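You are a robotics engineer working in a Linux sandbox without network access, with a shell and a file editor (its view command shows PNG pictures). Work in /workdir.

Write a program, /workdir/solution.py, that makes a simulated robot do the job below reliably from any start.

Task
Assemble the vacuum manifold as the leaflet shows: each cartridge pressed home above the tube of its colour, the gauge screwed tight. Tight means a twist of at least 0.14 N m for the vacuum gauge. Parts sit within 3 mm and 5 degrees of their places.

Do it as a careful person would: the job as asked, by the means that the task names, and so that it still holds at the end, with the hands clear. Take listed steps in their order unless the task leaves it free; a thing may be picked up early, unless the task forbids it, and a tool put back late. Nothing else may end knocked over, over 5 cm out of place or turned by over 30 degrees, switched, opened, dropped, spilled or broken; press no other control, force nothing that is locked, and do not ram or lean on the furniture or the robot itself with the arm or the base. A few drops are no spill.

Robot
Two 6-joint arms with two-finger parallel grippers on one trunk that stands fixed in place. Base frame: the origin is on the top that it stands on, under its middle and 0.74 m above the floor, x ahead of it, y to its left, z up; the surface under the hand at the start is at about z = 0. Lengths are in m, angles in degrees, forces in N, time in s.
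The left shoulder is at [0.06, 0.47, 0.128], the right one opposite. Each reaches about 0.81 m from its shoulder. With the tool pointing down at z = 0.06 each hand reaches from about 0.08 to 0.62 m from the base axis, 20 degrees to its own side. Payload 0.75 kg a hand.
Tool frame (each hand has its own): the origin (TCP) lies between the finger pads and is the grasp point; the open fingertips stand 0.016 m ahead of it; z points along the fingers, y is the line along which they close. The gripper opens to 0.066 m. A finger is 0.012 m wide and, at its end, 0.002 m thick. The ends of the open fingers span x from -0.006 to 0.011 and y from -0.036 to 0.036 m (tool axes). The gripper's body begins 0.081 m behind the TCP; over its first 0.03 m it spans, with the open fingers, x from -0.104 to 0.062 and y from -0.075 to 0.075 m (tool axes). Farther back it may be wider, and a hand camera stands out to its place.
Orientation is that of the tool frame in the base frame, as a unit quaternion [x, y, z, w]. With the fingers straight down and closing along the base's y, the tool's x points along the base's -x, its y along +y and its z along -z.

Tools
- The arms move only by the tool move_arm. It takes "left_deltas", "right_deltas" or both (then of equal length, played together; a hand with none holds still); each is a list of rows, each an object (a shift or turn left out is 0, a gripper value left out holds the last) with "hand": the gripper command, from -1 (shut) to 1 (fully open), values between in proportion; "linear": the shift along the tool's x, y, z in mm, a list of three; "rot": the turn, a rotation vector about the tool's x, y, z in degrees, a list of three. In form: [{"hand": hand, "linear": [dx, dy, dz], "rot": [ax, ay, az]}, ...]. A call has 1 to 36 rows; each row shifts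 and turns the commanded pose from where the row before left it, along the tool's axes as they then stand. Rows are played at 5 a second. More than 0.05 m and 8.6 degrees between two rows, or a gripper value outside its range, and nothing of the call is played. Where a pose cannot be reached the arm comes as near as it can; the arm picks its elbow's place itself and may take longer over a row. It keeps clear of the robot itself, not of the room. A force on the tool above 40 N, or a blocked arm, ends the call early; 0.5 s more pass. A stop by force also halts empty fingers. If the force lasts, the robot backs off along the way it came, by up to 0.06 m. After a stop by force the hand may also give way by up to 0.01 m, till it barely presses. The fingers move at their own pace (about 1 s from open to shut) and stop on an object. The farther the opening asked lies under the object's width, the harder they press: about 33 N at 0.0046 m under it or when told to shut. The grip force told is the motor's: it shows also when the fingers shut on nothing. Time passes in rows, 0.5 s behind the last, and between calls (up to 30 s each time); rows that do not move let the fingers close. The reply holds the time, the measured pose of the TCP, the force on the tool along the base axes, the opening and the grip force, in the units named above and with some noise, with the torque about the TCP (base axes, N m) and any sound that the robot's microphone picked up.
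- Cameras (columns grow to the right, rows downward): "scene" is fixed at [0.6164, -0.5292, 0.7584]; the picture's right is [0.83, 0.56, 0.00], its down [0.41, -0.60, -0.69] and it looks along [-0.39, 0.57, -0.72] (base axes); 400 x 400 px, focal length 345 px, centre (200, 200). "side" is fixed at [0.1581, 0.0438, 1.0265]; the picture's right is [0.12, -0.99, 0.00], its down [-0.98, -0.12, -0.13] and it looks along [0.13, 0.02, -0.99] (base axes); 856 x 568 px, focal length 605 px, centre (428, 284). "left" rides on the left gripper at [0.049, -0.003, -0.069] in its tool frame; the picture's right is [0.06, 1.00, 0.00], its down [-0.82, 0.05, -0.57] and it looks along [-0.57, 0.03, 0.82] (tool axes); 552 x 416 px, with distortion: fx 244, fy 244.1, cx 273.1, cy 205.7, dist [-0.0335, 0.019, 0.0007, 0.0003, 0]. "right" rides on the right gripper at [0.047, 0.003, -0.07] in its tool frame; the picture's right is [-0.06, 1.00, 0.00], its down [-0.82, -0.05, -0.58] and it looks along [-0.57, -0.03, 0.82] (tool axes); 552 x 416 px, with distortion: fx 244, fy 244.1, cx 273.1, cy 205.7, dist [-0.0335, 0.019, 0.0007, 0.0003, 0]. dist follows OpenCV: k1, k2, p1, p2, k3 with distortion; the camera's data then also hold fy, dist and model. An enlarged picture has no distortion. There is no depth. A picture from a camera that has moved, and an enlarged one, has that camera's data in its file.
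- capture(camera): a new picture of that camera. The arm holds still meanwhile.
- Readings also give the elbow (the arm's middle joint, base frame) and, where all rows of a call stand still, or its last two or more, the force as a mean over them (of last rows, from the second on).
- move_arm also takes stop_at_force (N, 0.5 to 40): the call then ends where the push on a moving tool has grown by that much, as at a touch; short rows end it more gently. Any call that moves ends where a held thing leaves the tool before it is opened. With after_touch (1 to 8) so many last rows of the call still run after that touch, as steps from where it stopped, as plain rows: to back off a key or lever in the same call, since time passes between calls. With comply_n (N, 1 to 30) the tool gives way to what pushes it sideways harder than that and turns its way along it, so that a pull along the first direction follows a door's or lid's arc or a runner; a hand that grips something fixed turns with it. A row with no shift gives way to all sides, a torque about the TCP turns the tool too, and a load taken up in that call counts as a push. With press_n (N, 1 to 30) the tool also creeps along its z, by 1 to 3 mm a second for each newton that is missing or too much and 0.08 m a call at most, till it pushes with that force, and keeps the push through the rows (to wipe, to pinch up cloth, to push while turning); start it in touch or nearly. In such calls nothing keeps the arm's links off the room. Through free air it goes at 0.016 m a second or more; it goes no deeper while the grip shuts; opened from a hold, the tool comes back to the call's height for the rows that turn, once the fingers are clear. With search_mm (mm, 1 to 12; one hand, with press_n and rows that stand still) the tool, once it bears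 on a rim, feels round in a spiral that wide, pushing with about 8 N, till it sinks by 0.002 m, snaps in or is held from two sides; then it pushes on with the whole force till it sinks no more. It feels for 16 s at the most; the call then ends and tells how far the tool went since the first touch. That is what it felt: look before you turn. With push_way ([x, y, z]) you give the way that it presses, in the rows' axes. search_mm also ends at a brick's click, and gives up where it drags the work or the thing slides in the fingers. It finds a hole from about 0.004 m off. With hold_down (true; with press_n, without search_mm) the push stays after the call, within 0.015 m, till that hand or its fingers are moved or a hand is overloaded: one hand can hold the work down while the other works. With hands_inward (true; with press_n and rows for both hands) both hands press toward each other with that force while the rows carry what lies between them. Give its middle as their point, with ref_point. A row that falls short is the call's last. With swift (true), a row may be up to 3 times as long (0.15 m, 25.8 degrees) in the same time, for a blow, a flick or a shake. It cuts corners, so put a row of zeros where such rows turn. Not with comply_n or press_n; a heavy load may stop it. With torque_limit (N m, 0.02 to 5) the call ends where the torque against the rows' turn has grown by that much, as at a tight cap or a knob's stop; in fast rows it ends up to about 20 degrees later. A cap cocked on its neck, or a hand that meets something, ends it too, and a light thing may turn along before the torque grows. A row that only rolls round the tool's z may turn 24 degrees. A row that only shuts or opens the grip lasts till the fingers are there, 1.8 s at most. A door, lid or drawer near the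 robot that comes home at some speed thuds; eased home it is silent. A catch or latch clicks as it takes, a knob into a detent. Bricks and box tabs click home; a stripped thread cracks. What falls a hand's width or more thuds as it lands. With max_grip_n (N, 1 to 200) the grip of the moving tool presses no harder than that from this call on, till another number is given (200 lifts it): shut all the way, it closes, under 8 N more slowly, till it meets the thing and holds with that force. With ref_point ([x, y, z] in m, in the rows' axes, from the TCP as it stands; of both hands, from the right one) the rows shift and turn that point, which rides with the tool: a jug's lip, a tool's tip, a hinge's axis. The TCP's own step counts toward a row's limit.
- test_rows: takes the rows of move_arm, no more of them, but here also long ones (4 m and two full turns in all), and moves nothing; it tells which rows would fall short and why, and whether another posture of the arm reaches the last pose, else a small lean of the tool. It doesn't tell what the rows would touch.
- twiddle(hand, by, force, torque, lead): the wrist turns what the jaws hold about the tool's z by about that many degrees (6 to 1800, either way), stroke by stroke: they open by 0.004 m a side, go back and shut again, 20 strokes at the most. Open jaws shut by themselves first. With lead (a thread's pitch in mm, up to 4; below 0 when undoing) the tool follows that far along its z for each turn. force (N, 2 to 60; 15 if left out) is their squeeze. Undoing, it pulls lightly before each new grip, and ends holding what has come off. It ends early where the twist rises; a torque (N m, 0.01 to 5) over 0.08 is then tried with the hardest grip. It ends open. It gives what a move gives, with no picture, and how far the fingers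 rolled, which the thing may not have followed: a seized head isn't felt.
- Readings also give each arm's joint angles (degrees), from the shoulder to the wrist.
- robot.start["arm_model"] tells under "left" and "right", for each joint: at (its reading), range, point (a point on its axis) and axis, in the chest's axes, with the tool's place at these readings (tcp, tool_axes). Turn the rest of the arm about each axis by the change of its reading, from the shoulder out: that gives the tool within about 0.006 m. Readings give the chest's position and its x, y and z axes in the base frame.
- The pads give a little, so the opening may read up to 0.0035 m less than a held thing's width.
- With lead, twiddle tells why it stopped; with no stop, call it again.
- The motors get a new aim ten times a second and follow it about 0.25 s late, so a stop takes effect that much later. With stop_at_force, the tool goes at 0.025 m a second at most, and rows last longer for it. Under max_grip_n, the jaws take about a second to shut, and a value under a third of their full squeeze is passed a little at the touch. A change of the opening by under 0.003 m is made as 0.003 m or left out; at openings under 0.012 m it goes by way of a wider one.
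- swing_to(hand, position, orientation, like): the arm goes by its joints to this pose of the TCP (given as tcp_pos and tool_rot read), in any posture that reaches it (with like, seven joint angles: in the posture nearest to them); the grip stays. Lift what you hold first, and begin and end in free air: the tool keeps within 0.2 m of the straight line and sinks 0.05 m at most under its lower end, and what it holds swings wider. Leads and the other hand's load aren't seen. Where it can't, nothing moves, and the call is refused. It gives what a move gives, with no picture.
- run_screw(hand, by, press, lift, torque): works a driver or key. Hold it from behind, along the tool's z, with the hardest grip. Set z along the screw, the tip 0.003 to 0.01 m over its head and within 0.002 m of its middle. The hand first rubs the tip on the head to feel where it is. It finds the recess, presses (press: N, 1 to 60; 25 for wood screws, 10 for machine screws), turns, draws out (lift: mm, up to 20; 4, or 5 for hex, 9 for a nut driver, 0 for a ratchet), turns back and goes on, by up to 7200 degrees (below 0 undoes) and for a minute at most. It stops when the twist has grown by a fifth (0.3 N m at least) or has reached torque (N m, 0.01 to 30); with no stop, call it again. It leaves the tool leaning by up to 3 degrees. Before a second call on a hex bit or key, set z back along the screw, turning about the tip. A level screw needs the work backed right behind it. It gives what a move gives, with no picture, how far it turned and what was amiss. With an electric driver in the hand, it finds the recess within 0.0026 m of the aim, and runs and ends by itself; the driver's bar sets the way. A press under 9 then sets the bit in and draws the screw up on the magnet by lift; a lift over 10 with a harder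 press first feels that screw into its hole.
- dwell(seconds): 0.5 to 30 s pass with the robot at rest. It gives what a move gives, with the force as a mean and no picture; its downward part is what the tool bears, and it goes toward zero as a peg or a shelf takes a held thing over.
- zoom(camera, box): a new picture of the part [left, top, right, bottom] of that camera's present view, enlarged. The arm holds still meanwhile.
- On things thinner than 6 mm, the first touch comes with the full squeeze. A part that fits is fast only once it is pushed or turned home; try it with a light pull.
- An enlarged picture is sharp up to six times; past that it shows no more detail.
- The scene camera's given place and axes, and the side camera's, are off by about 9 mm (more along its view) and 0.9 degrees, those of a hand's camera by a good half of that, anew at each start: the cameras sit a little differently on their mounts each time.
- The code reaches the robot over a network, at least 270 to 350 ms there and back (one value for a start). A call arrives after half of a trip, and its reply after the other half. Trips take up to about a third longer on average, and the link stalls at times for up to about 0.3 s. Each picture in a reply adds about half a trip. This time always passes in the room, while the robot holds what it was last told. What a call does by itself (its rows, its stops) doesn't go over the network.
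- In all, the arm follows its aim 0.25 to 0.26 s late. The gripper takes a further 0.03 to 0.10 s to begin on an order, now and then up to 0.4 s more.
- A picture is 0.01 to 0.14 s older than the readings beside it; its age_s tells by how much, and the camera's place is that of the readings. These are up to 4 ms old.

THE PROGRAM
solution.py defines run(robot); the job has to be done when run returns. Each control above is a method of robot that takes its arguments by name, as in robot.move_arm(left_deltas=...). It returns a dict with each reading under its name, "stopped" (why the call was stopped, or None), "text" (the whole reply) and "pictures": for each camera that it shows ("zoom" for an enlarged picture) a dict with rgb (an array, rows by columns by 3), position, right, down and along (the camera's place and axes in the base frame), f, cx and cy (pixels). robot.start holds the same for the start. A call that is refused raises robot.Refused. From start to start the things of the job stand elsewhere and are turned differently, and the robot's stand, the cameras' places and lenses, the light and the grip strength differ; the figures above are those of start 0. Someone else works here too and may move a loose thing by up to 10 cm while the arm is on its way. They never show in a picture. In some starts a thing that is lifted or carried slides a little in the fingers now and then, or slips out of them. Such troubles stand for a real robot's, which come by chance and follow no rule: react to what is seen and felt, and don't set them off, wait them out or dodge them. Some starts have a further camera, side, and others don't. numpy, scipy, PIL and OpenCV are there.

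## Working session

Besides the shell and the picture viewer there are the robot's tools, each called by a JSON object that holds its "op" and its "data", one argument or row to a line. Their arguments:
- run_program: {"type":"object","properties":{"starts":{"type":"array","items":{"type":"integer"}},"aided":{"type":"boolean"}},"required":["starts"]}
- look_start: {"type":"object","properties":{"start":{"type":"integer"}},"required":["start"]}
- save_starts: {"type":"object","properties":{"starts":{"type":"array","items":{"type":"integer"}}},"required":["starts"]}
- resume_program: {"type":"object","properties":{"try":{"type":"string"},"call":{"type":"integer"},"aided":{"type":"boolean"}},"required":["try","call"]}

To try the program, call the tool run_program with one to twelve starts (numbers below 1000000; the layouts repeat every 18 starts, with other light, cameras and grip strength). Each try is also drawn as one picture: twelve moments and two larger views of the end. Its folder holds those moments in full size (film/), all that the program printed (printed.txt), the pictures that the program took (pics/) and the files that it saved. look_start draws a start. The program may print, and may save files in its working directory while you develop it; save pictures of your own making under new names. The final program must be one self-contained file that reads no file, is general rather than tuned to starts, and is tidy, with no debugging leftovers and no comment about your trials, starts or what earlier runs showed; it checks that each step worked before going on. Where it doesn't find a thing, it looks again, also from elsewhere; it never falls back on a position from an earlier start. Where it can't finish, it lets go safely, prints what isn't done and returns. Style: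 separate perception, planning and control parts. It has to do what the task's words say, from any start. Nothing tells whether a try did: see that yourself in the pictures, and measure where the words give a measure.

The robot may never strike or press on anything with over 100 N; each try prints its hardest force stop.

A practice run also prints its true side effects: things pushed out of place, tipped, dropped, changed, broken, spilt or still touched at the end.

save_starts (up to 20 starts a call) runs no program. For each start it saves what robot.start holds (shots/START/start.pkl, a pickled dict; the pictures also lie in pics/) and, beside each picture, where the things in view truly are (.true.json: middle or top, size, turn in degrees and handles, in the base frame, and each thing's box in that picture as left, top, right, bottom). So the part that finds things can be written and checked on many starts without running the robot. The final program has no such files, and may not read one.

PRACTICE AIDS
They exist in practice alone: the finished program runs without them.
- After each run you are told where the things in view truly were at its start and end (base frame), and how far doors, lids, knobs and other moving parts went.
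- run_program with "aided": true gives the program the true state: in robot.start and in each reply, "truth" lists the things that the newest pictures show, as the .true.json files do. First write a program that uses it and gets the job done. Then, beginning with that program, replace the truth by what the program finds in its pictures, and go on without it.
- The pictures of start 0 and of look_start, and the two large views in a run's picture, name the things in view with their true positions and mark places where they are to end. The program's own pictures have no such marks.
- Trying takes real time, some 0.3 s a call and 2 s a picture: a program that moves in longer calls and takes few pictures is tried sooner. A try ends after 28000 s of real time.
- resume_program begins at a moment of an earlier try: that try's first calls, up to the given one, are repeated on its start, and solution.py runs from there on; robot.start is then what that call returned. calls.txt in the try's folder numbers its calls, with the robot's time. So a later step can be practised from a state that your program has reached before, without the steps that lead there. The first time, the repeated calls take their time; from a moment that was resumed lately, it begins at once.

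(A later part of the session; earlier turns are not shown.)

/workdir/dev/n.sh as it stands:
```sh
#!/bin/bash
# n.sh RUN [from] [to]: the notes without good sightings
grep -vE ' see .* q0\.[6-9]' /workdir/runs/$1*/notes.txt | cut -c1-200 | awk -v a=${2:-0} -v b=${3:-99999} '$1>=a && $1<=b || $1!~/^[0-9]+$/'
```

```bash
cd /workdir; cat src/d_world.py src/e_eyes.py
```

```text
# =============================================================================
# Perception, part 2: one estimate of the arms' errors and of all things' places
#
# Whatever is seen hangs on a chain of links from the table, and so does each camera. The
# links' unknowns are fitted to all sightings at once, so every picture also calibrates its arm.
# =============================================================================

def spread_of(shift, angle):
    """Six spreads from a shift in mm and an angle in degrees, each one number or three."""
    return np.r_[np.broadcast_to(shift, 3) * MM, np.broadcast_to(angle, 3) * DEG]


class Unknown:
    """Numbers that are fitted to the pictures, each expected near zero within its spread."""

    def __init__(self, spread):
        self.spread = np.asarray(spread, float)
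        self.value = np.zeros(len(self.spread))


class Placement(Unknown):
    """A pose in a parent's frame that may be off along the parent's axes and about a pivot."""

    def __init__(self, T, spread, pivot=None):
        super().__init__(spread)
        self.T, self.pivot = T, T[:3, 3] if pivot is None else pivot

    def local(self):
        R = rotation(self.value[3:])
        return pose(self.pivot + self.value[:3] + R @ (self.T[:3, 3] - self.pivot), R @ self.T[:3, :3])

    def extend(self, parent, slopes):
        slopes[self] = slope = np.zeros((6, 6))
        slope[:3, :3] = slope[3:, 3:] = parent[:3, :3]
        slope[:3, 3:] = crossing(apply(parent, self.pivot + self.value[:3])) @ parent[:3, :3]
        return parent @ self.local()


class Posture:
    """A hand's arm at one reading of its joints."""

    def __init__(self, hand, reading):
        self.hand, self.reading, self.terms = hand, reading, hand.error_terms(reading)

    def joints(self):
        return self.reading + self.terms @ self.hand.errors.value

    def extend(self, parent, slopes):
        T, axes, points = self.hand.kinematics.chain(self.joints())
        slopes[self.hand.errors] = np.hstack([np.cross(points, axes), axes]).T @ self.terms
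        return T


def follow(chain):
    """The pose at a chain's end, and how each unknown moves it (as a twist about the origin)."""
    T, slopes = np.eye(4), {}
    for link in chain:
        T = link.extend(T, slopes)
    return T, slopes


def relate(viewer, target):
    """A target's pose in a viewer's frame, and how each unknown twists it in its own frame."""
    (A, viewer_slopes), (B, slopes) = viewer, target
    into = np.kron(np.eye(2), B[:3, :3].T)
    into[:3, 3:] = -B[:3, :3].T @ crossing(B[:3, 3])
    return inverse(A) @ B, {unknown: into @ (slopes.get(unknown, 0) - viewer_slopes.get(unknown, 0))
                            for unknown in {**slopes, **viewer_slopes}}


class Hand:
    """What is known of one arm and its hand: the joints' errors, the camera's mount, the present state.
    What the joints' errors leave unexplained is a wobble that holds only near the present posture."""

    def __init__(self, name, start):
        self.name = name
        self.kinematics = Kinematics(start["arm_model"][name], np.array(start["chest position"]))
        self.errors = Unknown(np.array([1.5, 0.8, 0.8, 3, 2, 2.2, 0.06, 0.06, 0.6, 0.4]) * DEG)
        self.mount = Placement(inverse(tool_pose(start, name)) @ camera_pose(start["pictures"][name]),
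                               spread_of((4, 4, 6), 0.35))
        self.lens = View(start["pictures"][name])
        self.table_rgb = None
        self.gap = start[name + "_finger_gap"]
        self.posture = Posture(self, self.kinematics.solve(tool_pose(start, name)))
        self.wobbles, self.wobbled_at = (), None

    def read(self, T):
        """Takes in a reading of the tool's pose. An arm that waits creeps a little."""
        distance, angle = apart(self.kinematics.forward(self.posture.reading), T)
        if distance > 0.2 * MM or angle > 0.12 * DEG:
            self.posture = Posture(self, self.kinematics.solve(T))

    def error_terms(self, reading):
        """How the errors turn the joints: an offset for each, and some give under the arm's weight."""
        return np.hstack([np.eye(6), np.diag(self.kinematics.gravity(reading))[:, 1:5]])

    def reading_for(self, joints):
        return joints - self.error_terms(joints) @ self.errors.value

    def add_wobble(self):
        if self.wobbled_at is not self.posture:
            self.wobbles += (Placement(np.eye(4), spread_of(0.3, 0.08) if self.wobbles else spread_of(0.7, 0.2)),)
            self.wobbled_at = self.posture

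    def wobble(self):
        return follow(self.wobbles)[0]

    def chain(self):
        return self.posture, *self.wobbles

    def joints(self):
        return self.posture.joints()

    def pose(self):
        return self.kinematics.forward(self.joints()) @ self.wobble()

    def spheres(self, q):
        T, _, joints = self.kinematics.chain(q)
        return np.vstack([arm_spheres(joints), placed_spheres(T, hand_spheres(round(self.gap, 3)))])


def tool_pose(reply, name):
    return pose(reply[name + "_tcp_pos"], Rotation.from_quat(reply[name + "_tool_rot"]).as_matrix())


def camera_pose(picture):
    axes = np.column_stack([picture["right"], picture["down"], picture["along"]])
    return pose(picture["position"], Rotation.from_matrix(axes).as_matrix())


class Thing:
    """A thing of the job. Its parent is the table (None), another thing or a hand."""

    def __init__(self, name, shape, rests=(np.eye(4),), grasps=(), is_round=False, exactness=1.0):
        self.name, self.shape, self.rests, self.grasps = name, shape, rests, grasps
        self.is_round, self.exactness = is_round, exactness
        self.middle = (shape.corners().min(0) + shape.corners().max(0)) / 2
        self.parent = self.placement = self.width = self.last_pose = None

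    def known(self):
        return self.placement is not None and (not isinstance(self.parent, Thing) or self.parent.known())

    def chain(self):
        return (*(self.parent.chain() if self.parent else ()), self.placement)

    def pose(self):
        return (self.parent.pose() if self.parent else np.eye(4)) @ self.placement.local()

    def solids(self):
        return self.shape.placed(self.pose())

    def rides_on(self, other):
        return self is other or isinstance(self.parent, Thing) and self.parent.rides_on(other)

    def put(self, parent, local, spread, pivot=None):
        self.parent = parent
        self.placement = Placement(local, spread, apply(local, self.middle) if pivot is None else pivot)

    def lose(self):
        self.last_pose, self.parent, self.placement = self.pose(), None, None

    def loosen(self, spread):
        """Allows for the thing having shifted since it was last seen."""
        self.put(self.parent, self.placement.local(), spread, PAD if isinstance(self.parent, Hand) else None)

    def family(self):
        """The things that this one rests on, from the table up, and itself."""
        return [*(self.parent.family() if isinstance(self.parent, Thing) else ()), self]


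class Sighting:
    """A fit between two chains. No fit is trusted beyond what the shapes' sizes are good for."""

    def __init__(self, camera, target, fit, exactness=1.0):
        self.camera, self.target, self.T = camera, target, fit.T
        inexact = np.diag(spread_of(0.15, 0.1) ** 2) + np.outer(fit.ranging, fit.ranging) * (0.12 * MM) ** 2
        soften = np.linalg.inv(np.eye(6) + fit.information @ inexact / exactness ** 2)
        self.information = soften @ fit.information
        self.middle = np.linalg.solve(self.information + np.diag(spread_of(50, 50) ** -2), soften @ fit.pull)

    def miss(self, T):
        return twist_of(inverse(self.T) @ T) - self.middle


class World:
    """The things, the hands and the fit over all sightings. The newest sightings are weighed anew
    at every step; older ones are folded into fixed normal equations."""

    RECENT = 50

    def __init__(self, hands, things):
        self.hands, self.things = hands, things
        self.sightings, self.columns, self.factor = [], {}, None
        self.normal, self.pull = np.zeros((0, 0)), np.zeros(0)

    def solids(self, *left_out):
        """The table and all on it, but for these things, what rides on them and what is held."""
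        return joined([TABLE_TOP, POLE] + [
            thing.solids() for thing in self.things
            if thing.known() and thing.parent not in self.hands and not any(map(thing.rides_on, left_out))])

    def other(self, hand):
        return self.hands[hand is self.hands[0]]

    def held_by(self, hand):
        return next((thing for thing in self.things if thing.parent is hand and thing.known()), None)

    def expect(self, camera, target):
        """The pose of one chain's end as seen from another's, and its covariance."""
        T, slopes = relate(follow(camera), follow(target))
        covariance = np.diag(spread_of(0.05, 0.02) ** 2)
        fitted = np.zeros((6, len(self.pull)))
        for unknown, slope in slopes.items():
            slope = slope * unknown.spread
            if unknown in self.columns:
                fitted[:, self.columns[unknown]] = slope
            else:
                covariance += slope @ slope.T
        return T, covariance + (fitted @ cho_solve(self.factor, fitted.T, check_finite=False) if self.factor else 0)

    def surprise(self, sighting):
        """How many spreads a sighting lies from what was expected."""
        T, covariance = self.expect(sighting.camera, sighting.target)
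        miss, information = sighting.miss(T), sighting.information
        return np.sqrt(abs(miss @ np.linalg.solve(np.eye(6) + information @ covariance, information @ miss)))

    def add(self, sighting):
        for unknown in {**follow(sighting.camera)[1], **follow(sighting.target)[1]}:
            if unknown not in self.columns:
                size, count = len(self.pull), len(unknown.value)
                self.columns[unknown] = np.arange(size, size + count)
                self.normal, self.pull = np.pad(self.normal, (0, count)), np.pad(self.pull, (0, count))
                self.normal[size:, size:] = np.eye(count)
        self.sightings.append(sighting)
        if len(self.sightings) > self.RECENT:
            self.enter([self.sightings.pop(0)], self.normal, self.pull)
        for attempt in range(5):
            if self.improve(trusted=sighting if attempt == 0 else None) < 1 * DEG:
                break

    def enter(self, sightings, normal, pull, trusted=None):
        """Adds sightings to normal equations, in units of the spreads; those that disagree lose weight."""
        ends = functools.cache(follow)
        for sighting in sightings:
            T, slopes = relate(ends(sighting.camera), ends(sighting.target))
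            slope = np.hstack([slope * unknown.spread for unknown, slope in slopes.items()])
            columns = np.concatenate([self.columns[unknown] for unknown in slopes])
            miss = sighting.miss(T)
            weight = 1 if sighting is trusted else 1 / (1 + miss @ sighting.information @ miss / 16)
            weighted = weight * slope.T @ sighting.information
            normal[np.ix_(columns, columns)] += weighted @ slope
            pull[columns] += weighted @ (sum(slope @ unknown.value for unknown, slope in slopes.items()) - miss)

    def improve(self, trusted):
        """One Gauss-Newton step. Gives the largest change."""
        normal, pull = self.normal.copy(), self.pull.copy()
        self.enter(self.sightings, normal, pull, trusted)
        self.factor = cho_factor(normal, overwrite_a=True, check_finite=False)
        values, largest = cho_solve(self.factor, pull, check_finite=False), 0
        for unknown, columns in self.columns.items():
            value = values[columns] * unknown.spread
            unknown.value, largest = value, max(largest, np.abs(value - unknown.value).max())
        return largest


# =============================================================================
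# Perception, part 3: taking pictures and finding the things in them
# =============================================================================

class Shot:
    """A hand camera's picture with the chain that the camera hung on."""

    def __init__(self, hand, view):
        self.hand, self.view, self.camera = hand, view, (*hand.chain(), hand.mount)
        self.seen = set()

    def pose(self):
        return follow(self.camera)[0]


class Eyes:
    GOOD_FIT = 0.5

    def __init__(self, robot, world):
        self.robot, self.world, self.rng = robot, world, np.random.default_rng(0)
        self.finger_fits = []

    def shoot(self, hand, close_on=None):
        """Takes a picture, enlarged around the given solids where that pays."""
        window = self.window(hand, close_on) if close_on else None
        if window:
            picture = self.robot.zoom(camera=hand.name, box=window)["pictures"]["zoom"]
        else:
            picture = self.robot.capture(camera=hand.name)["pictures"][hand.name]
        hand.read(camera_pose(picture) @ inverse(hand.mount.T))
        for moved in self.world.hands:
            if moved is hand or self.world.held_by(moved):
                moved.add_wobble()
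        shot = Shot(hand, View(picture))
        self.balance(shot)
        if not window and hand.gap > 0.05 and not self.world.held_by(hand):
            self.see_fingers(shot)
        self.cover_robot(shot.view, hand, shot.pose())
        return shot

    def window(self, hand, solids):
        corners = apply(inverse(hand.pose() @ hand.mount.local()), solids.corners())
        pixels, size = hand.lens.project(corners), hand.lens.size
        low, high = np.clip(pixels.min(0) - 15, 0, size), np.clip(pixels.max(0) + 15, 0, size)
        finest = hand.lens.focal * 0.25 * MM / np.median(np.linalg.norm(corners, axis=1))
        half = max(*((high - low) / size), finest, 1 / 6) * size / 2
        middle = np.clip((low + high) / 2, half, size - half)
        return np.r_[middle - half, middle + half].astype(int).tolist() if half[0] < 0.4 * size[0] else None

    def balance(self, shot):
        """Judges all colours against the table's, taken from the greenest pixels where it should show."""
        view, camera, hand = shot.view, shot.pose(), shot.hand
        pixels = (np.mgrid[0.02:1:0.03, 0.02:1:0.03].reshape(2, -1).T * view.size)
        targets = apply(camera, view.rays(pixels))
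        reach, index, _ = self.world.solids().cast(camera[:3, 3], targets)
        spots = (camera[:3, 3] + (targets - camera[:3, 3]) * np.minimum(reach, 9)[:, None])[:, :2]
        rgb = view.soft[view.nearest(pixels)] + 1
        rgb = rgb[(index == 0) & ((spots > TABLE_AREA[0]) & (spots < TABLE_AREA[1])).all(1)
                  & (rgb[:, 1] > 0.4 * np.percentile(rgb[:, 1], 80))]
        if len(rgb) > 30 or hand.table_rgb is None:
            greenness = rgb[:, 1] / rgb[:, 0]
            table = np.median(rgb[greenness >= np.percentile(greenness, 70)], 0)
            for _ in range(3):
                alike = (np.abs(colour_features(rgb, table)) < (0.05, 0.08, 0.6)).all(1)
                table = np.median(rgb[alike], 0) if alike.any() else table
            hand.table_rgb = table
        view.classify(hand.table_rgb)

    def cover_robot(self, view, hand, camera):
        """Leaves out the hand's own fingers, and of the other arm all that is not behind its load."""
        for hull in finger_hulls(hand.gap, 1.2 * MM):
            view.cover(apply(inverse(hand.mount.local()), hull))
        other = self.world.other(hand)
        tool = inverse(camera) @ other.pose()
        depth = apply(tool, PAD)[2] if self.world.held_by(other) else np.inf
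        balls = placed_spheres(inverse(camera), other.spheres(other.joints()))
        view.cover_spheres(balls[(balls[:, 2] < depth) & (balls[:, 3] > 0)])
        for hull in finger_hulls(other.gap, 1.5 * MM):
            if 0.05 < apply(tool, hull)[:, 2].min() < depth:
                view.cover(apply(tool, hull))

    def see_fingers(self, shot):
        """The open fingertips show how the camera sits on the hand."""
        if self.finger_fits.count(shot.hand) < 3:
            guess, covariance = self.world.expect((shot.hand.mount,), ())
            fit = fit_shape(shot.view, lambda T: finger_outline(shot.hand.gap, inverse(T)[:3, 3]),
                            guess, covariance, self.rng)
            if fit and fit.quality > 0.7:
                self.world.add(Sighting((shot.hand.mount,), (), fit))
                self.finger_fits.append(shot.hand)

    def outliner(self, view, thing, at):
        """A function that gives the thing's outline for a pose in the camera, were the thing at `at`."""
        here = thing.pose() if thing.known() else None
        others = [self.world.solids(thing).placed(inverse(at))]
        for other in self.world.things:
            if other is not thing and other.known():
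                if other.rides_on(thing):
                    others.append(other.solids().placed(inverse(here)))
                elif other.parent in self.world.hands:
                    others.append(other.solids().placed(inverse(at)))
        return lambda T: outline_of(thing.shape, joined(others), inverse(T)[:3, 3], at[2, :3], 1 / view.focal)

    def track(self, shot, thing):
        """Fits a known thing near where it is expected. True if it is there."""
        if thing not in shot.seen and thing.known():
            guess, covariance = self.world.expect(shot.camera, thing.chain())
            if inverse(guess)[:3, 3] @ guess[2, :3] > thing.shape.halves.max():
                return False
            doubt = np.sqrt(np.trace(covariance[:3, :3]))
            if doubt > 0.012 and thing.parent is None:
                yaws = np.arange(-15, 16, 3) * DEG
                fits = self.fits_on_table(shot, thing, thing.pose(), 0.015 + 2 * doubt, yaws, keep=1)
            else:
                fits = [fit_shape(shot.view, self.outliner(shot.view, thing, thing.pose()),
                                  guess, covariance, self.rng, leniency=0.6)]
            for fit in fits:
                if fit and fit.quality > self.GOOD_FIT:
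                    sighting = Sighting(shot.camera, thing.chain(), fit, thing.exactness)
                    if self.world.surprise(sighting) < 6:
                        self.world.add(sighting)
                        shot.seen.add(thing)
        return thing in shot.seen

    def track_all(self, shot, things):
        """Tracks things. Where none shows of those that stand together, they may have been nudged."""
        for thing in things:
            self.track(shot, thing)
        for root in [thing for thing in things if thing.known() and thing.parent is None]:
            group, placement = [thing for thing in things if thing.rides_on(root)], root.placement
            if not shot.seen.intersection(group):
                root.loosen(NUDGED)
                if not any([self.track(shot, thing) for thing in group]):
                    root.placement = placement

    def parts_in_view(self, shot, thing, fit):
        """For each solid of a fitted thing: the share that is in view, and the share where bare table shows."""
        parts = thing.shape[thing.shape.colours < ANY].placed(fit.T)
        grid = np.mgrid[-0.6:0.7:0.3, -0.6:0.7:0.3, -0.8:0.9:0.4].reshape(3, -1).T
        pixels = shot.view.project(np.array([apply(T, grid * half) for T, half in zip(parts.frames, parts.halves)]))
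        shown = shot.view.shows(pixels)
        return shown.mean(1), (shown * shot.view.like(TABLE, pixels)).mean(1)

    def fits_on_table(self, shot, thing, rest, radius, yaws, keep):
        """Fits from the best places of a scan, the best first."""
        camera, fits = shot.pose(), []
        middle = apply(rest, thing.middle)[:2]
        for place in scan(shot.view, camera, thing.shape, shifted(rest, -np.r_[middle, 0]), middle, radius, yaws, keep):
            guess, covariance = self.world.expect(shot.camera, (Placement(place, FREE_ON_TABLE),))
            sight, up = unit(inverse(guess)[:3, 3]), place[2, :3]
            pinned = np.zeros((6, 6))
            pinned[:3, :3] = (np.eye(3) - np.outer(sight, sight)) / (3 * MM) ** 2
            pinned[3:, 3:] = np.outer(up, up) / (4 * DEG) ** 2
            fits.append(fit_shape(shot.view, self.outliner(shot.view, thing, place), guess,
                                  np.linalg.inv(np.linalg.inv(covariance) + pinned), self.rng))
        return sorted(filter(None, fits), key=lambda fit: -fit.quality)

    def hues(self, shot, band, others):
        """How much of a round band is seen to be of each marking colour, from 0 to 1."""
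        camera, (radius, _, half) = shot.pose(), band.halves[0]
        grid = np.mgrid[-0.5:0.6:0.5, -0.5:0.6:0.5, -0.8:0.9:0.2].reshape(3, -1).T
        points = apply(band.frames[0], grid * (radius, radius, half))
        _, index, normal = (band + others[others.colours != GLASS]).cast(camera[:3, 3], points)
        pixels = shot.view.project(apply(inverse(camera), points))
        seen = (index == 0) & ~normal.any(1) & shot.view.shows(pixels)
        return {colour: (shot.view.like(colour, pixels) * seen).mean() for colour in PLACES}

    def is_plausible(self, shot, thing, fit):
        """Whether a fit shows the thing whole, in free space and with its own marking colour."""
        shown = self.parts_in_view(shot, thing, fit)[0] / thing.exactness
        if fit.quality < self.GOOD_FIT or shown.min() < 0.3 or shown.mean() < 0.8:
            return False
        T, others = shot.pose() @ fit.T, self.world.solids(thing)
        distances = others[1:].distances(apply(T, np.vstack([thing.middle, thing.shape.surface()])))
        if distances[0] < 4 * MM or distances.min() < -3.5 * MM:
            return False
        band = thing.shape[np.isin(thing.shape.colours, list(PLACES))].placed(T)
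        hues = self.hues(shot, band, others) if len(band) else None
        return not hues or hues[band.colours[0]] >= max(0.15, *hues.values())

    def discover(self, shot, thing, rests):
        """Searches the whole table for a thing. True if it is found beyond doubt."""
        middle = np.r_[TABLE_AREA.mean(0), 0]
        yaws = np.arange(0, 360, 10 if thing.is_round else 5) * DEG
        fits = [(fit, rest) for rest in rests
                for fit in self.fits_on_table(shot, thing, shifted(rest, middle), 1.0, yaws, keep=3)
                if self.parts_in_view(shot, thing, fit)[1].max() < 0.5]
        good = [(fit, rest) for fit, rest in fits if self.is_plausible(shot, thing, fit)]
        if not good:
            return False
        best, rest = max(good, key=lambda pair: pair[0].quality)
        rivals = [(fit, 0.06) for fit, _ in good] + [(fit, -0.02) for fit, _ in fits if not thing.is_round]
        for fit, lead in rivals:
            distance, angle = apart(fit.T, best.T)
            if (distance > 0.015 or not thing.is_round and angle > 20 * DEG) and fit.quality + lead > best.quality:
                return False
        thing.put(None, settled(shot.pose() @ best.T, rest), FREE_ON_TABLE)
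        self.world.add(Sighting(shot.camera, thing.chain(), best, thing.exactness))
        shot.seen.add(thing)
        return True


FREE_ON_TABLE, NUDGED = spread_of((100, 100, 0.3), (0.15, 0.15, 30)), spread_of((5, 5, 0.5), (0.3, 0.3, 4))


def settled(T, rest):
    """The pose nearest to T in which a thing rests on the table in the given way."""
    D = T @ inverse(rest)
    return flat_pose(*D[:2, 3], np.arctan2(D[1, 0] - D[0, 1], D[0, 0] + D[1, 1])) @ rest
```

```bash
cd /workdir; cat src/a_geometry.py src/b_shapes.py; cat dev/harness.py; ls runs/024_start2 | head -30
```

```text
import contextlib
import functools
import itertools
import operator

import cv2
import numpy as np
from scipy.linalg import cho_factor, cho_solve, eigvalsh
from scipy.spatial.distance import cdist
from scipy.spatial.transform import Rotation

MM = 1e-3
DEG = np.pi / 180
EX, EY, EZ = np.eye(3)


# =============================================================================
# Geometry: rigid poses are 4 x 4 matrices, lengths are in m, angles in radians
# =============================================================================

def unit(v):
    v = np.asarray(v, float)
    return v / np.maximum(np.linalg.norm(v, axis=-1, keepdims=True), 1e-12)


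def wrap(angle):
    return (angle + np.pi) % (2 * np.pi) - np.pi


def crossing(v):
    """The matrix that takes the cross product with v."""
    return np.array([[0, -v[2], v[1]], [v[2], 0, -v[0]], [-v[1], v[0], 0]])


def rotation(vector):
    return cv2.Rodrigues(np.asarray(vector, float))[0]


def rotation_vector(matrix):
    return Rotation.from_matrix(matrix).as_rotvec()


def pose(position=(0, 0, 0), axes=None):
    T = np.eye(4)
    T[:3, 3] = position
    if axes is not None:
        T[:3, :3] = axes
    return T


def turn(vector):
    return pose(axes=rotation(vector))


def flat_pose(x, y, yaw, z=0.0):
    return pose((x, y, z), rotation(EZ * yaw))


def yaw_of(T):
    return np.arctan2(T[1, 0], T[0, 0])


def inverse(T):
    return pose(-T[:3, :3].T @ T[:3, 3], T[:3, :3].T)


def apply(T, points):
    return np.asarray(points, float) @ T[:3, :3].T + T[:3, 3]


def shifted(T, shift):
    """T moved by a vector that is given in the outer frame."""
    return pose(T[:3, 3] + shift, T[:3, :3])


def step(twist):
    """The pose of a small step: three shifts and a rotation vector."""
    return pose(twist[:3], rotation(twist[3:]))


def twist_of(T):
    return np.r_[T[:3, 3], rotation_vector(T[:3, :3])]


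def between(A, B, share):
    """The pose that lies the given share of the way from A to B."""
    return A @ step(twist_of(inverse(A) @ B) * share)


def apart(A, B):
    """Distance and angle between two poses."""
    d = twist_of(inverse(A) @ B)
    return np.linalg.norm(d[:3]), np.linalg.norm(d[3:])


def angle_between(a, b):
    return np.arccos(np.clip(unit(a) @ unit(b), -1, 1))


def aligning(a, b):
    """The smallest rotation that takes direction a to direction b."""
    return rotation(unit(np.cross(a, b)) * angle_between(a, b))


def tool_down(position, yaw, lean=0.0):
    """A tool pose with the fingers down and the tool's x at this yaw. A lean lowers the camera's side."""
    return pose(position, rotation(EZ * yaw) @ np.diag([1, -1, -1]) @ rotation(-EY * lean))


class Kinematics:
    """One arm: a waist, a shoulder and an elbow, then a wrist whose three axes meet."""

    JOINTS = [0, 1, 3, 4, 5, 6]

    def __init__(self, model, chest):
        pick = lambda key: np.array(model[key], float)[self.JOINTS]
        at, axes, points = pick("at") * DEG, unit(pick("axis")), pick("point") + chest
        self.limits = pick("range") * DEG
        self.signs = np.where([1, 0, 0, 1, 0, 1], np.sign(axes[0, 2]), 1.0)
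        self.shoulder = points[1]
        upper = points[2] - points[1]
        self.upper = np.linalg.norm(upper)
        outward = np.cross(axes[1], EZ)
        self.crook = np.arctan2(upper @ outward, upper[2]) - at[1]
        self.fore = np.linalg.norm(points[4] - points[2])
        self.hand = np.linalg.norm(np.array(model["tcp"]) + chest - points[4])

    def chain(self, q):
        """The tool's pose, and each joint's axis and a point on it."""
        R, axes, frames = np.eye(3), [], []
        for axis, sign, angle in zip((EZ, EY, EY, EZ, EY, EZ), self.signs, q):
            axes.append(R @ axis * sign)
            R = R @ rotation(axis * sign * angle)
            frames.append(R)
        elbow = self.shoulder + frames[1] @ [np.sin(self.crook), 0, np.cos(self.crook)] * self.upper
        wrist = elbow + frames[2][:, 2] * self.fore
        points = np.array([self.shoulder, self.shoulder, elbow, wrist, wrist, wrist])
        return pose(wrist + R[:, 2] * self.hand, R), np.array(axes), points

    def forward(self, q):
        return self.chain(q)[0]

    def jacobian(self, q):
        """The TCP's shift and turn (base axes) for each joint's turn."""
        T, axes, points = self.chain(q)
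        return np.hstack([np.cross(axes, T[:3, 3] - points), axes]).T

    def gravity(self, q):
        """The torque that the arm's own weight puts on each joint, in N m."""
        T, axes, points = self.chain(q)
        masses = ((points[1:3].mean(0), 0.8, 2), (points[2:4].mean(0), 0.7, 3), (apply(T, (-0.01, 0, -0.12)), 0.8, 6))
        levers = axes[:, 0] * -points[:, 1] + axes[:, 1] * points[:, 0]
        return sum(-9.81 * mass * (axes[:, 0] * c[1] - axes[:, 1] * c[0] + levers) * (np.arange(6) < borne_by)
                   for c, mass, borne_by in masses)

    def solve(self, T):
        """The joint angles for this pose with the elbow up and the wrist bent forwards, or None."""
        reach = T[:3, 3] - T[:3, 2] * self.hand - self.shoulder
        span = np.linalg.norm(reach)
        if not abs(self.upper - self.fore) + 0.02 < span < self.upper + self.fore:
            return None
        corner = lambda a, b, c: np.arccos((a * a + b * b - c * c) / (2 * a * b))
        waist = np.arctan2(reach[1], reach[0])
        upper = np.arctan2(np.hypot(*reach[:2]), reach[2]) - corner(self.upper, span, self.fore)
        fore = upper + np.pi - corner(self.upper, self.fore, span)
        W = (rotation(EZ * waist) @ rotation(EY * fore)).T @ T[:3, :3]
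        wrist = np.arctan2(W[1, 2], W[0, 2]), np.arccos(min(W[2, 2], 1)), np.arctan2(W[2, 1], -W[2, 0])
        return np.array([waist, upper - self.crook, fore - upper + self.crook, *wrist]) * self.signs

    def room(self, q):
        """How far the joints are from the nearest end of their range."""
        return min((q - self.limits[:, 0]).min(), (self.limits[:, 1] - q).min())


# =============================================================================
# Shapes: the things of the job as boxes and round rods (sizes in mm, z up from the foot)
# =============================================================================

# ANY may have any colour, VAGUE has no edge to go by, and GLASS hides nothing.
TABLE, WHITE, GREY, BLACK, DARK, WOOD, BRASS, RED, YELLOW, BLUE, ANY, VAGUE, GLASS = range(13)


class Solids:
    """Boxes and round rods, each with a frame at its middle, half sizes and a colour."""

    def __init__(self, frames, halves, rounds, colours):
        self.frames, self.halves, self.rounds, self.colours = frames, halves, rounds, colours

    def fields(self):
        return self.frames, self.halves, self.rounds, self.colours

    def __len__(self):
        return len(self.frames)

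    def __add__(self, other):
        return Solids(*(np.concatenate(pair) for pair in zip(self.fields(), other.fields())))

    def __getitem__(self, chosen):
        return Solids(*(field[chosen] for field in self.fields()))

    def placed(self, T):
        return Solids(T @ self.frames, self.halves, self.rounds, self.colours)

    def painted(self, colour):
        return Solids(self.frames, self.halves, self.rounds, np.full(len(self), colour))

    def corners(self):
        signs = np.array(list(itertools.product((-1, 1), repeat=3)))
        return np.vstack([apply(T, signs * half) for T, half in zip(self.frames, self.halves)])

    def surface(self):
        """Points along the edges, to stand for the solids where room is checked."""
        points = self.edges(EX, 0.012)[0]
        return points[np.unique((points / 0.008).round(), axis=0, return_index=True)[1]]

    def local(self, points):
        return (points[None] - self.frames[:, None, :3, 3]) @ self.frames[:, :3, :3]

    def distances(self, points):
        """The signed distance of each point from the nearest solid."""
        p = np.abs(self.local(points))
        p[self.rounds, :, 0] = np.hypot(p[self.rounds, :, 0], p[self.rounds, :, 1])
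        p[self.rounds, :, 1] = -1
        x, y, z = (p - self.halves[:, None]).transpose(2, 0, 1)
        outside = np.sqrt(np.maximum(x, 0) ** 2 + np.maximum(y, 0) ** 2 + np.maximum(z, 0) ** 2)
        return (outside + np.minimum(np.maximum(np.maximum(x, y), z), 0)).min(0)

    def cast(self, eye, targets):
        """For rays from the eye to the targets: the share of the way to the first hit, the solid
        that is hit, and the normal there (zero on a rod's round side)."""
        o = self.local(eye[None])
        d = (targets - eye)[None] @ self.frames[:, :3, :3] + 1e-12
        middle, half = -o / d, np.abs(self.halves[:, None] / d)
        near, far = middle - half, middle + half
        r = self.rounds
        a, b = (d[r, :, :2] ** 2).sum(2), (d[r, :, :2] * o[r, :, :2]).sum(2)
        square = b * b - a * ((o[r, :, :2] ** 2).sum(2) - self.halves[r, :1] ** 2)
        root = np.where(square > 0, np.sqrt(np.abs(square)), -a)
        near[r, :, 0] = near[r, :, 1] = (-b - root) / a
        far[r, :, 0] = far[r, :, 1] = (-b + root) / a
        enter = np.maximum(np.maximum(near[..., 0], near[..., 1]), near[..., 2])
        leave = np.minimum(np.minimum(far[..., 0], far[..., 1]), far[..., 2])
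        enter[(enter >= leave) | (enter <= 0)] = np.inf
        index, rays = enter.argmin(0), np.arange(len(targets))
        axis = near[index, rays].argmax(1)
        normal = -np.sign(d[index, rays, axis])[:, None] * self.frames[index, :3, axis]
        return enter[index, rays], index, normal * ~(r[index] & (axis < 2))[:, None]

    def edges(self, eye, spacing):
        """Points along all edges and along the rods' outlines as seen from the eye, with tangents."""
        found = []
        for T, half, is_round in zip(self.frames, self.halves, self.rounds):
            if is_round:
                count = max(14, int(2 * np.pi * half[0] / spacing))
                angles = np.arange(count) * 2 * np.pi / count
                ring = np.column_stack([np.cos(angles), np.sin(angles), np.zeros(count)])
                ends = (1, -1) if half[2] > 0.1 * MM else (1,)
                pieces = [(ring * half[0] + EZ * half[2] * s, np.cross(EZ, ring)) for s in ends]
                x, y, _ = apply(inverse(T), eye)
                spread = np.arccos(min(1, half[0] / max(np.hypot(x, y), 1e-9)))
                for angle in np.arctan2(y, x) + np.array([spread, -spread]):
                    side = half[0] * np.array([np.cos(angle), np.sin(angle), 0])
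                    pieces.append(segment(side - EZ * half[2], side + EZ * half[2], spacing))
            else:
                pieces = []
                for axis, s, t in itertools.product(range(3), (1, -1), (1, -1)):
                    end = half * np.roll([1, s, t], axis)
                    pieces.append(segment(end * np.roll([-1, 1, 1], axis), end, spacing))
            found += [(apply(T, points), tangents @ T[:3, :3].T) for points, tangents in pieces]
        return np.vstack([p for p, _ in found]), np.vstack([t for _, t in found])


def segment(a, b, spacing):
    count = int(np.linalg.norm(b - a) / spacing + 0.3)
    shares = (np.arange(count)[:, None] + 0.5) / max(count, 1)
    return a + (b - a) * shares, np.tile(unit(b - a), (count, 1))


def box(x, y, z, colour, is_round=False):
    """x, y and z are (from, to), or a half size about zero."""
    ends = np.array([(-s, s) if np.isscalar(s) else s for s in (x, y, z)], float) * MM
    return Solids(pose(ends.mean(1))[None], np.diff(ends).T / 2, np.array([is_round]), np.array([colour]))


def rod(x, y, radius, z, colour):
    return box((x - radius, x + radius), (y - radius, y + radius), z, colour, True)


def disc(x, y, radius, z, colour=ANY):
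    """A round mark on a top face, such as the mouth of a hole."""
    return rod(x, y, radius, (z - 0.02, z + 0.02), colour)


def joined(parts):
    return functools.reduce(operator.add, parts)


PLACES = {RED: -68, YELLOW: -34, BLUE: 0}
STAND_SLOTS = [(-80, -30), (-30, -30), (20, -30)]
SOCKET_X = 70

TABLE_AREA = np.array([[-0.04, -0.60], [0.76, 0.60]])
TABLE_TOP = box(*TABLE_AREA.T / MM, (-30, 0), TABLE)
POLE = rod(0, 0, 55, (0, 40), DARK) + rod(0, 0, 22, (40, 1000), DARK)
TANK = joined([
    box(108, 42, (0.5, 5.5), BLACK),
    box(100, (23.5, 29), (6, 106), GLASS), box(100, (-29, -23.5), (6, 106), GLASS),
    box((94.5, 100), 29, (6, 106), GLASS), box((-100, -94.5), 29, (6, 106), GLASS),
    (rod(0, 0, 9, (100, 108), BRASS) + rod(0, 0, 4.2, (108, 129.5), BRASS)).placed(
        pose((0, 0, 40 * MM), rotation(EY * 90 * DEG)))])
RACK = joined([
    box(92.5, 21.5, (42, 46), GREY), box(92.5, 21.5, (0, 5), GREY), box(87, 21.45, (5, 5.05), ANY),
    box((-85, 18), 16.5, (5, 13), ANY), box((87, 92.5), 21.5, (5, 42), GREY), box((-92.5, -87), 21.5, (5, 42), GREY),
    box((22.3, 51.7), 4, (46, 83), GREY), *(disc(x, 0, 8.7, 46) for x in PLACES.values())])
LID = joined([
    box(100, 29, (8, 18), WHITE), box(93.5, 22.5, (0, 8), ANY),
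    rod(SOCKET_X, 0, 9.3, (18, 32), BRASS), disc(SOCKET_X, 0, 6.1, 32),
    *(rod(x, 0, 7.1, (18, 30.8), BLACK) for x in PLACES.values())])
STAND = joined([box(110, 55, (0, 32), WOOD), *(disc(x, -y, 8.3, 32) for x, y in STAND_SLOTS)])
GAUGE = joined([rod(0, 0, 21, (19, 38), BLACK), disc(0, 0, 19.3, 38, WHITE), rod(0, 0, 5, (0, 19), BRASS)])
LEAFLET = joined([
    (box(210.5, (0, 0.1), (4, 303), WHITE) + box(210, (0.1, 40), (25, 240), GLASS)).placed(
        pose((0, -97.5 * MM, 0), rotation(EX * -28.8 * DEG))),
    box(210, (-92, 90), (0, 8), GLASS),
    box(200, (0, 1), (0, 265), ANY).placed(pose((0, 96 * MM, 0), rotation(EX * 10 * DEG)))])


def tube_shape(colour):
    return joined([rod(0, 0, 8.15, (0, 43.5), WHITE), rod(0, 0, 8.15, (43.5, 74.5), colour),
                   rod(0, 0, 8.15, (74.5, 75), WHITE), disc(0, 0, 6.76, 75)])


def cartridge_shape(colour):
    return joined([rod(0, 0, 1.9, (0, 7.8), WHITE), rod(0, 0, 7.75, (7.8, 10.3), VAGUE),
                   rod(0, 0, 7.75, (10.3, 34.5), WHITE), rod(0, 0, 7.75, (34.5, 66.7), colour),
                   rod(0, 0, 7.75, (66.7, 68.8), WHITE), rod(0, 0, 10.6, (68.8, 71), WHITE), disc(0, 0, 6.25, 71)])


# The hand in its tool frame. A finger tapers to its tip; the pad's middle lies a little off the TCP.

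PAD_X, TIP_Z, FULL_GAP = 3.4 * MM, 16 * MM, 66 * MM
PAD = np.array([PAD_X, 0, TIP_Z - 5 * MM])


def finger_section(back, gap):
    """A finger's extent in x and y, and its z, this far behind the tip."""
    return ((-1.45 * MM - 0.273 * back, 8.5 * MM + 0.218 * back),
            (gap / 2 + 0.052 * back, gap / 2 + 0.85 * MM + 0.385 * back), TIP_Z - back)


def finger_hulls(gap, margin):
    """The corners of convex bodies that hold the fingers."""
    grow = np.array([-margin, margin])
    blade = [(x, y, z + margin) for xs, ys, z in (finger_section(back, gap) for back in (0, 0.06))
             for x in xs + grow for y in ys + grow]
    root = box((-24, 32), (gap / MM / 2 + 2, gap / MM / 2 + 30), (-64, -42), DARK).corners()
    return [np.array(body) * [1, side, 1] for body in (blade, root) for side in (1, -1)]


def spheres(points, radius):
    return np.column_stack([points, np.full(len(points), radius)])


def row_of_spheres(a, b, radius, count):
    return spheres(np.linspace(a, b, count), radius)


HAND_BODY = MM * np.vstack([
    row_of_spheres((-10, -66, -90), (-10, 66, -90), 22, 7), row_of_spheres((20, -66, -90), (20, 66, -90), 22, 7),
    row_of_spheres((53, 0, -83), (30, 0, -100), 22, 2), row_of_spheres((0, 0, -125), (0, 0, -165), 48, 2),
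    row_of_spheres((-88, -10, -116), (-88, 10, -116), 40, 2), row_of_spheres((-50, 0, -125), (-50, 0, -125), 30, 1)])


@functools.lru_cache(64)
def hand_spheres(gap):
    """Spheres (x, y, z, radius) that stand for the hand: bare points on the blades, then its body."""
    blade = [(x, y, z, 0) for back in np.array([0, 5, 10, 16, 22, 28, 35, 42, 50]) * MM
             for xs, ys, z in [finger_section(back, gap)] for x in np.linspace(*xs, 3) for y in ys]
    root = row_of_spheres((-14 * MM, gap / 2 + 0.016, -0.054), (20 * MM, gap / 2 + 0.016, -0.054), 0.018, 3)
    finger = np.vstack([blade, root])
    return np.vstack([finger, finger * [1, -1, 1, 1], HAND_BODY])


def arm_spheres(joints):
    """Spheres that stand for an arm's foot and links, given a point on each joint."""
    shoulder, elbow, wrist = joints[1:4]
    return np.vstack([spheres([shoulder - 0.05 * EZ], 0.1), row_of_spheres(shoulder, elbow, 0.045, 6),
                      row_of_spheres(elbow, wrist, 0.045, 7)])


def placed_spheres(T, balls):
    return np.column_stack([apply(T, balls[:, :3]), balls[:, 3]])
import pickle, time, traceback, io, zlib, base64
np.set_printoptions(precision=1,suppress=True,linewidth=190)
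class Recorder:
    def __init__(self, robot):
        self._r=robot; self.start=robot.start; self.Refused=robot.Refused; self.log=[]; self.notes=[]; self.last=robot.start; self.truth={}
    def __getattr__(self, name):
        def f(**kw):
            r=getattr(self._r,name)(**kw); self.last=r if 'time_s' in r else self.last
            c=dict(r); c['pictures']={k:dict(p,rgb=cv2.imencode('.png',p['rgb'])[1]) for k,p in (r.get('pictures') or {}).items()}
            self.log.append((name,kw,c)); self.truth.update({t['name']:t for t in r.get('truth') or []})
            if r.get('stopped'): say('   STOPPED:',str(r['stopped'])[:110])
            if r.get('heard'): say('   HEARD',r['heard'])
            return r
        return f
    def save(self):
        pickle.dump(dict(start=self.start,log=self.log,notes=self.notes),open('log.pkl','wb'))
        open('notes.txt','w').write('\n'.join(SAID)+'\n')
SAID=[]; REC=[]; QUIET=[True]
def say(*a):
    SAID.append('%3d '%(len(REC[0].log) if REC else 0)+' '.join(str(x) for x in a))
def mmdeg(T):
    t=twist_of(T); return '%s %s'%(t[:3]/MM,t[3:]/DEG)
def wrapm(cls,name,after=None,before=None):
    orig=getattr(cls,name)
    def f(self,*a,**k):
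        b=before(self,*a,**k) if before else None
        r=orig(self,*a,**k)
        if after: after(self,r,b,*a,**k)
        return r
    setattr(cls,name,f)
def _trouble(self,*a): Exception.__init__(self,*a); say('TROUBLE',*a)
Trouble.__init__=_trouble
wrapm(Arm,'follow',before=lambda s,*a,**k:s.hand.posture.reading,
      after=lambda s,ok,q0,path,*a,**k:s.robot.notes.append(('move',s.hand.name,q0,s.hand.reading_for(path[-1]),s.hand.posture.reading,s.lead.copy(),ok,s.strain.copy(),len(s.robot.log))))
def _slid(s,ok,b,T,*a,**k):
    n=s.hand.name; say('  slide %.0f: off'%(b/MM),(s.hand.pose()[:3,3]-T[:3,3])/MM,'%.1f°'%(apart(s.hand.pose(),T)[1]/DEG),'F',np.array(s.reply[n+'_contact_force']))
wrapm(Arm,'slide',before=lambda s,T,*a,**k:apart(s.hand.pose(),T)[0],after=_slid)
wrapm(Arm,'grip',after=lambda s,r,b,gap,**k:say('  grip %.0f -> %.1f'%(gap/MM,s.hand.gap/MM),s.reply[s.hand.name+'_grip_force']))
wrapm(Screwing,'turn',before=lambda s,*a,**k:s.hand.pose(),after=lambda s,r,b,angle,*a,**k:say('  turn %.0f: %.0f'%(angle/DEG,apart(b,s.hand.pose())[1]/DEG),'tq',s.arm.reply[s.hand.name+'_ft_torque'],tru('gauge'),tru('tank')))
_fit=fit_shape; LASTFIT=[None]
def fit_shape(*a,**k):
    LASTFIT[0]=_fit(*a,**k); return LASTFIT[0]
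def _tracked(s,ok,b,shot,thing):
    if QUIET[0] or b is None: return
    T=s.world.expect(shot.camera,thing.chain())[0]; f=LASTFIT[0]; R=shot.pose()[:3,:3]
    if ok: say('  %s see'%shot.hand.name[0],thing.name,'q%.2f n%d'%(f.quality,f.count),'moved',R@(apply(T,thing.middle)-apply(b,thing.middle))/MM,R@b[:3,:3]@twist_of(inverse(b)@T)[3:]/DEG)
    elif f: say('  %s MISS'%shot.hand.name[0],thing.name,'q%.2f n%d'%(f.quality,f.count))
def _pretrack(s,shot,thing):
    LASTFIT[0]=None
    return s.world.expect(shot.camera,thing.chain())[0] if thing.known() and thing not in shot.seen else None
wrapm(Eyes,'track',before=_pretrack,after=_tracked)
wrapm(Eyes,'discover',after=lambda s,ok,b,shot,thing,rests:QUIET[0] or say('  discover',thing.name,ok,mmdeg(thing.pose()) if ok else ''))
PENDING=[]
def overlay():
    while PENDING:
        eyes,shot,n,poses,balls=PENDING.pop()
        im=cv2.resize(shot.view.rgb,None,fx=2,fy=2,interpolation=cv2.INTER_CUBIC); k=2
        m=cv2.resize(shot.view.clear,None,fx=2,fy=2,interpolation=cv2.INTER_NEAREST); im[cv2.Canny(m*255,50,100)>0]=(255,128,0)
        for th in eyes.world.things if not QUIET[0] else ():
            if th.known():
                T,_=eyes.world.expect(shot.camera,th.chain())
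                o=eyes.outliner(shot.view,th,th.pose())(T)
                if len(o):
                    P=apply(T,o.points); px=shot.view.project(P)[P[:,2]>0]
                    for p in px[shot.view.shows(px)]: cv2.circle(im,tuple((((p+.5)*k-.5)*16).astype(int).tolist()),18,(0,255,255) if th in shot.seen else (255,0,255),-1,cv2.LINE_AA,4)
        cv2.putText(im,'%d %s'%(n,shot.hand.name[0]),(5,30),0,1,(255,255,0),2); cv2.imwrite('v%03d.jpg'%n,im[:,:,::-1],[1,85])
        eyes.robot.notes.append(('shot',n,shot.hand.name,shot.pose(),{th.name:th.pose() for th in eyes.world.things if th.known()},[t.name for t in shot.seen],shot.hand.table_rgb,shot.hand.gap,shot.hand.mount.local(),np.zeros((0,4)),np.packbits(shot.view.clear)))
wrapm(Eyes,'shoot',before=lambda *a,**k:overlay(),after=lambda s,shot,b,*a,**k:PENDING.append((s,shot,len(s.robot.log),0,0)))
wrapm(Arm,'call',before=lambda *a,**k:overlay())
def tru(name):
    for n,t in REC[0].truth.items():
        if all(w in n for w in name.split()): return '%s z%s yaw%s tilt%s'%(t['centre'],t['foot_top_z'],t['yaw'],t['tilt'])
    return ''
def now(): return 't=%.0f'%REC[0].last.get('time_s',0)
def lean(a): return 'lean %.0f'%(np.arcsin(np.clip(a.grasp.T[2,0],-1,1))/DEG if a.grasp.T[2,2]<=0 else np.sign(a.grasp.T[2,0])*180-np.arcsin(a.grasp.T[2,0])/DEG)
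wrapm(Handling,'take',before=lambda s,a,**k:say('TAKE',s.hand.name,s.thing.name,now(),lean(a),'open %.0f cost %.1f'%(a.opening/MM,a.cost)))
wrapm(Placing,'run',before=lambda s:say('PUT',s.thing.name,'on',s.site.parent and s.site.parent.name,now(),'h %.0f open %.0f cost %.1f'%(s.access.height/MM,s.access.opening/MM,s.access.cost)),
      after=lambda s,r,b:say('PLACED',s.thing.name,off(s) if s.thing.known() else 'LOST',tru(s.thing.name)))
def off(s):
    T=inverse(s.site.pose())@s.thing.pose(); R=s.site.pose()[:3,:3]
    return '%s tilt %s'%(R@T[:3,3]/MM,(R@T[:3,2])[:2]/DEG)
wrapm(Placing,'observe',after=lambda s,r,b:s.site.parent and say('  foot',off(s),'doubt %.2f'%(s.doubt()/MM),tru(s.thing.name)))
wrapm(Placing,'watch',before=lambda s:say('  WATCH'))
wrapm(Screwing,'run',before=lambda s:say('SCREW',s.hand.name,now(),lean(s.access),'stroke %.0f'%(s.stroke.angle/DEG)),after=lambda s,r,b:say('SCREWED',r,mmdeg(s.thing.placement.local()),tru('gauge'),tru('tank')))
wrapm(Scout,'find',before=lambda s,t,*a:say('FIND',t.name,now()))
wrapm(Scout,'verify',before=lambda s,t,*a:say('VERIFY',t.name,now()))
def save_state(job,name):
    overlay()
    for h in job.world.hands: h.lens.rgb=h.lens.soft=h.lens.tones=h.lens.clear=None
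    class P(pickle.Pickler):
        def persistent_id(self,o): return 'ROBOT' if o is REC[0] else o.__name__ if isinstance(o,type) and globals().get(o.__name__) is o else None
    for a in job.body.arms.values(): a.reply=None
    with open('state_%s.pkl'%name,'wb') as f: P(f).dump(job)
    say('STATE',name)
def load_state(text,robot):
    class U(pickle.Unpickler):
        def persistent_load(self,n): return robot if n=='ROBOT' else globals()[n]
    job=U(io.BytesIO(zlib.decompress(base64.b85decode(text)))).load(); QUIET[0]=False
    global Hand
    H=Hand; Hand=lambda n,s:job.world.hands[n=='right']; fresh=Job(robot); Hand=H
    for a,b in zip(job.world.things,fresh.world.things):
        for k,v in vars(b).items():
            if k in ('shape','grasps','rests') or not hasattr(a,k): setattr(a,k,v)
    for a,b in zip(job.sites.values(),fresh.sites.values()): vars(a).update({k:v for k,v in vars(b).items() if k!='parent'})
    for a,b in [(job,fresh),(job.body,fresh.body),(job.scout,fresh.scout),(job.scout.eyes,fresh.scout.eyes),*zip(job.body.arms.values(),fresh.body.arms.values())]:
        for k,v in vars(b).items():
            if not hasattr(a,k): setattr(a,k,v)
    return job
wrapm(Job,'survey',after=lambda s,*a,**k:(overlay(),QUIET.__setitem__(0,False),save_state(s,'survey')))
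wrapm(Job,'bring',after=lambda s,r,b,th:save_state(s,th.name.replace(' ','_')))
wrapm(Job,'screw_in_gauge',after=lambda s,r,b:save_state(s,'tight'))
_run=run
def run(robot):
    rec=Recorder(robot); REC.append(rec)
    try:
        if 'experiment' in globals(): experiment(load_state(STATE,rec))
        elif 'STATE' in globals():
            job=load_state(STATE,rec)
            try:
                for th in list(job.sites)[len(job.done):]:
                    if th is not job.gauge or not job.screwed_in.holds(th):
                        job.bring(th)
                        if th is job.gauge: job.screw_in_gauge()
                    job.done.append(th)
            except Trouble as t: print(t)
            job.withdraw()
        else: _run(rec)
    except Exception: say(traceback.format_exc()); print(traceback.format_exc()[-400:])
    overlay(); say('END',now()); rec.save()
calls.txt
film
film.png
log.pkl
notes.txt
pics
printed.txt
solution.py
state_blue_tube.pkl
state_gauge.pkl
state_lid.pkl
state_rack.pkl
state_red_cartridge.pkl
state_red_tube.pkl
state_survey.pkl
state_tight.pkl
state_yellow_tube.pkl
v003.jpg
v005.jpg
v007.jpg
v009.jpg
v011.jpg
v015.jpg
v017.jpg
v019.jpg
v021.jpg
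v023.jpg
v027.jpg
v029.jpg
v033.jpg
```

```bash
cd /workdir; dev/n.sh 024_start2 | grep -E "TAKE|TROUBLE|STATE|PLACE|VERIFY|FIND|MISS" | cut -c1-200 | head -70
```

```text
 23 STATE survey
 23 TAKE left rack t=60 lean 0 open 52 cost 0.0
 52 PLACED rack [-1.4  1.6 -0.7] tilt [ 0.1 -0. ] [0.269, 0.043, 0.056] z[0.014, 0.097] yaw-109.0 tilt0
 52 STATE rack
 52 TAKE right red tube t=128 lean -30 open 38 cost 0.0
 63   r MISS red tube q0.46 n153
 63   r MISS red tube q0.39 n152
 72   l MISS red tube q0.40 n46
 74   l MISS red tube q0.44 n127
 77   l MISS red tube q0.41 n84
 82 PLACED red tube [-0.2 -1.1  1.6] tilt [-0.   0.1] [0.291, 0.105, 0.057] z[0.019, 0.094] yaw-57.0 tilt0
 82 STATE red_tube
 82 TAKE right yellow tube t=193 lean -20 open 38 cost 0.0
101   l MISS red tube q0.44 n56
101   l MISS yellow tube q0.33 n47
103   l MISS tank q0.45 n19
103   l MISS yellow tube q0.33 n140
105   r MISS rack q0.22 n70
106   l MISS rack q0.50 n170
106   l MISS yellow tube q0.38 n96
110   r MISS rack q0.76 n96
111 PLACED yellow tube [ 0.2 -1.   1.1] tilt [-0.3  0.3] [0.281, 0.073, 0.057] z[0.019, 0.094] yaw-32.0 tilt0
111 STATE yellow_tube
111 TAKE right blue tube t=251 lean -10 open 38 cost 0.0
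128   l MISS red tube q0.44 n60
128   l MISS yellow tube q0.44 n40
128   l MISS blue tube q0.41 n47
135   l MISS rack q0.50 n133
139   r MISS red tube q0.44 n35
140 PLACED blue tube [ 0.8 -0.5  1.6] tilt [-0.5 -0. ] [0.271, 0.04, 0.057] z[0.019, 0.094] yaw-65.0 tilt0
140 STATE blue_tube
140 TAKE left lid t=316 lean 0 open 66 cost 0.1
155   r MISS rack q0.41 n97
158   r MISS rack q0.42 n151
162   r MISS rack q0.37 n137
167   r MISS rack q0.35 n136
167 PLACED lid [-0.7  1.8 -1. ] tilt [ 0.3 -0.1] [0.27, 0.043, 0.116] z[0.1, 0.132] yaw-109.0 tilt0
167 STATE lid
167 TAKE right gauge t=371 lean 0 open 64 cost 0.0
189 PLACED gauge [-0.  -0.5  0. ] tilt [0.2 0.9] [0.248, -0.026, 0.145] z[0.126, 0.164] yaw-49.0 tilt0
189 STATE gauge
247 STATE tight
247 TAKE right red cartridge t=572 lean -105 open 38 cost 0.1
264 PLACED red cartridge [-0.8 -1.2  0.3] tilt [ 55.1 -15.5] [0.436, -0.373, 0.009] z[-0.006, 0.024] yaw-111.0 tilt88
264 TAKE right red cartridge t=611 lean -50 open 38 cost 0.1
280   l MISS red cartridge q0.50 n30
317   r MISS lid q0.15 n63
317   r MISS lid q0.34 n86
318   l MISS lid q0.24 n181
344   r MISS lid q0.17 n65
344   r MISS lid q0.34 n89
345   l MISS lid q0.13 n92
345   l MISS lid q0.20 n117
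353 TROUBLE the red cartridge does not go in
361   l MISS red cartridge q0.50 n40
375 PLACED red cartridge [ 0.1 -0.4  0.8] tilt [-0.3 -0.2] [0.292, 0.106, 0.157] z[0.121, 0.192] yaw-99.0 tilt1
375 STATE red_cartridge
375 TAKE right yellow cartridge t=792 lean 75 open 38 cost 0.0
387 VERIFY yellow cartridge t=818
389 TROUBLE the fingers met something on their way to the yellow cartridge
389 TAKE right yellow cartridge t=822 lean 75 open 38 cost 0.1
399 VERIFY yellow cartridge t=840
401 TROUBLE the fingers met something on their way to the yellow cartridge
401 TAKE right yellow cartridge t=844 lean 75 open 38 cost 0.1
412 VERIFY yellow cartridge t=865
414 TROUBLE the fingers met something on their way to the yellow cartridge
414 TAKE right yellow cartridge t=868 lean 75 open 38 cost 0.2
425 VERIFY yellow cartridge t=887
427 TROUBLE the fingers met something on their way to the yellow cartridge
427 TAKE right yellow cartridge t=889 lean 75 open 38 cost 0.1
```

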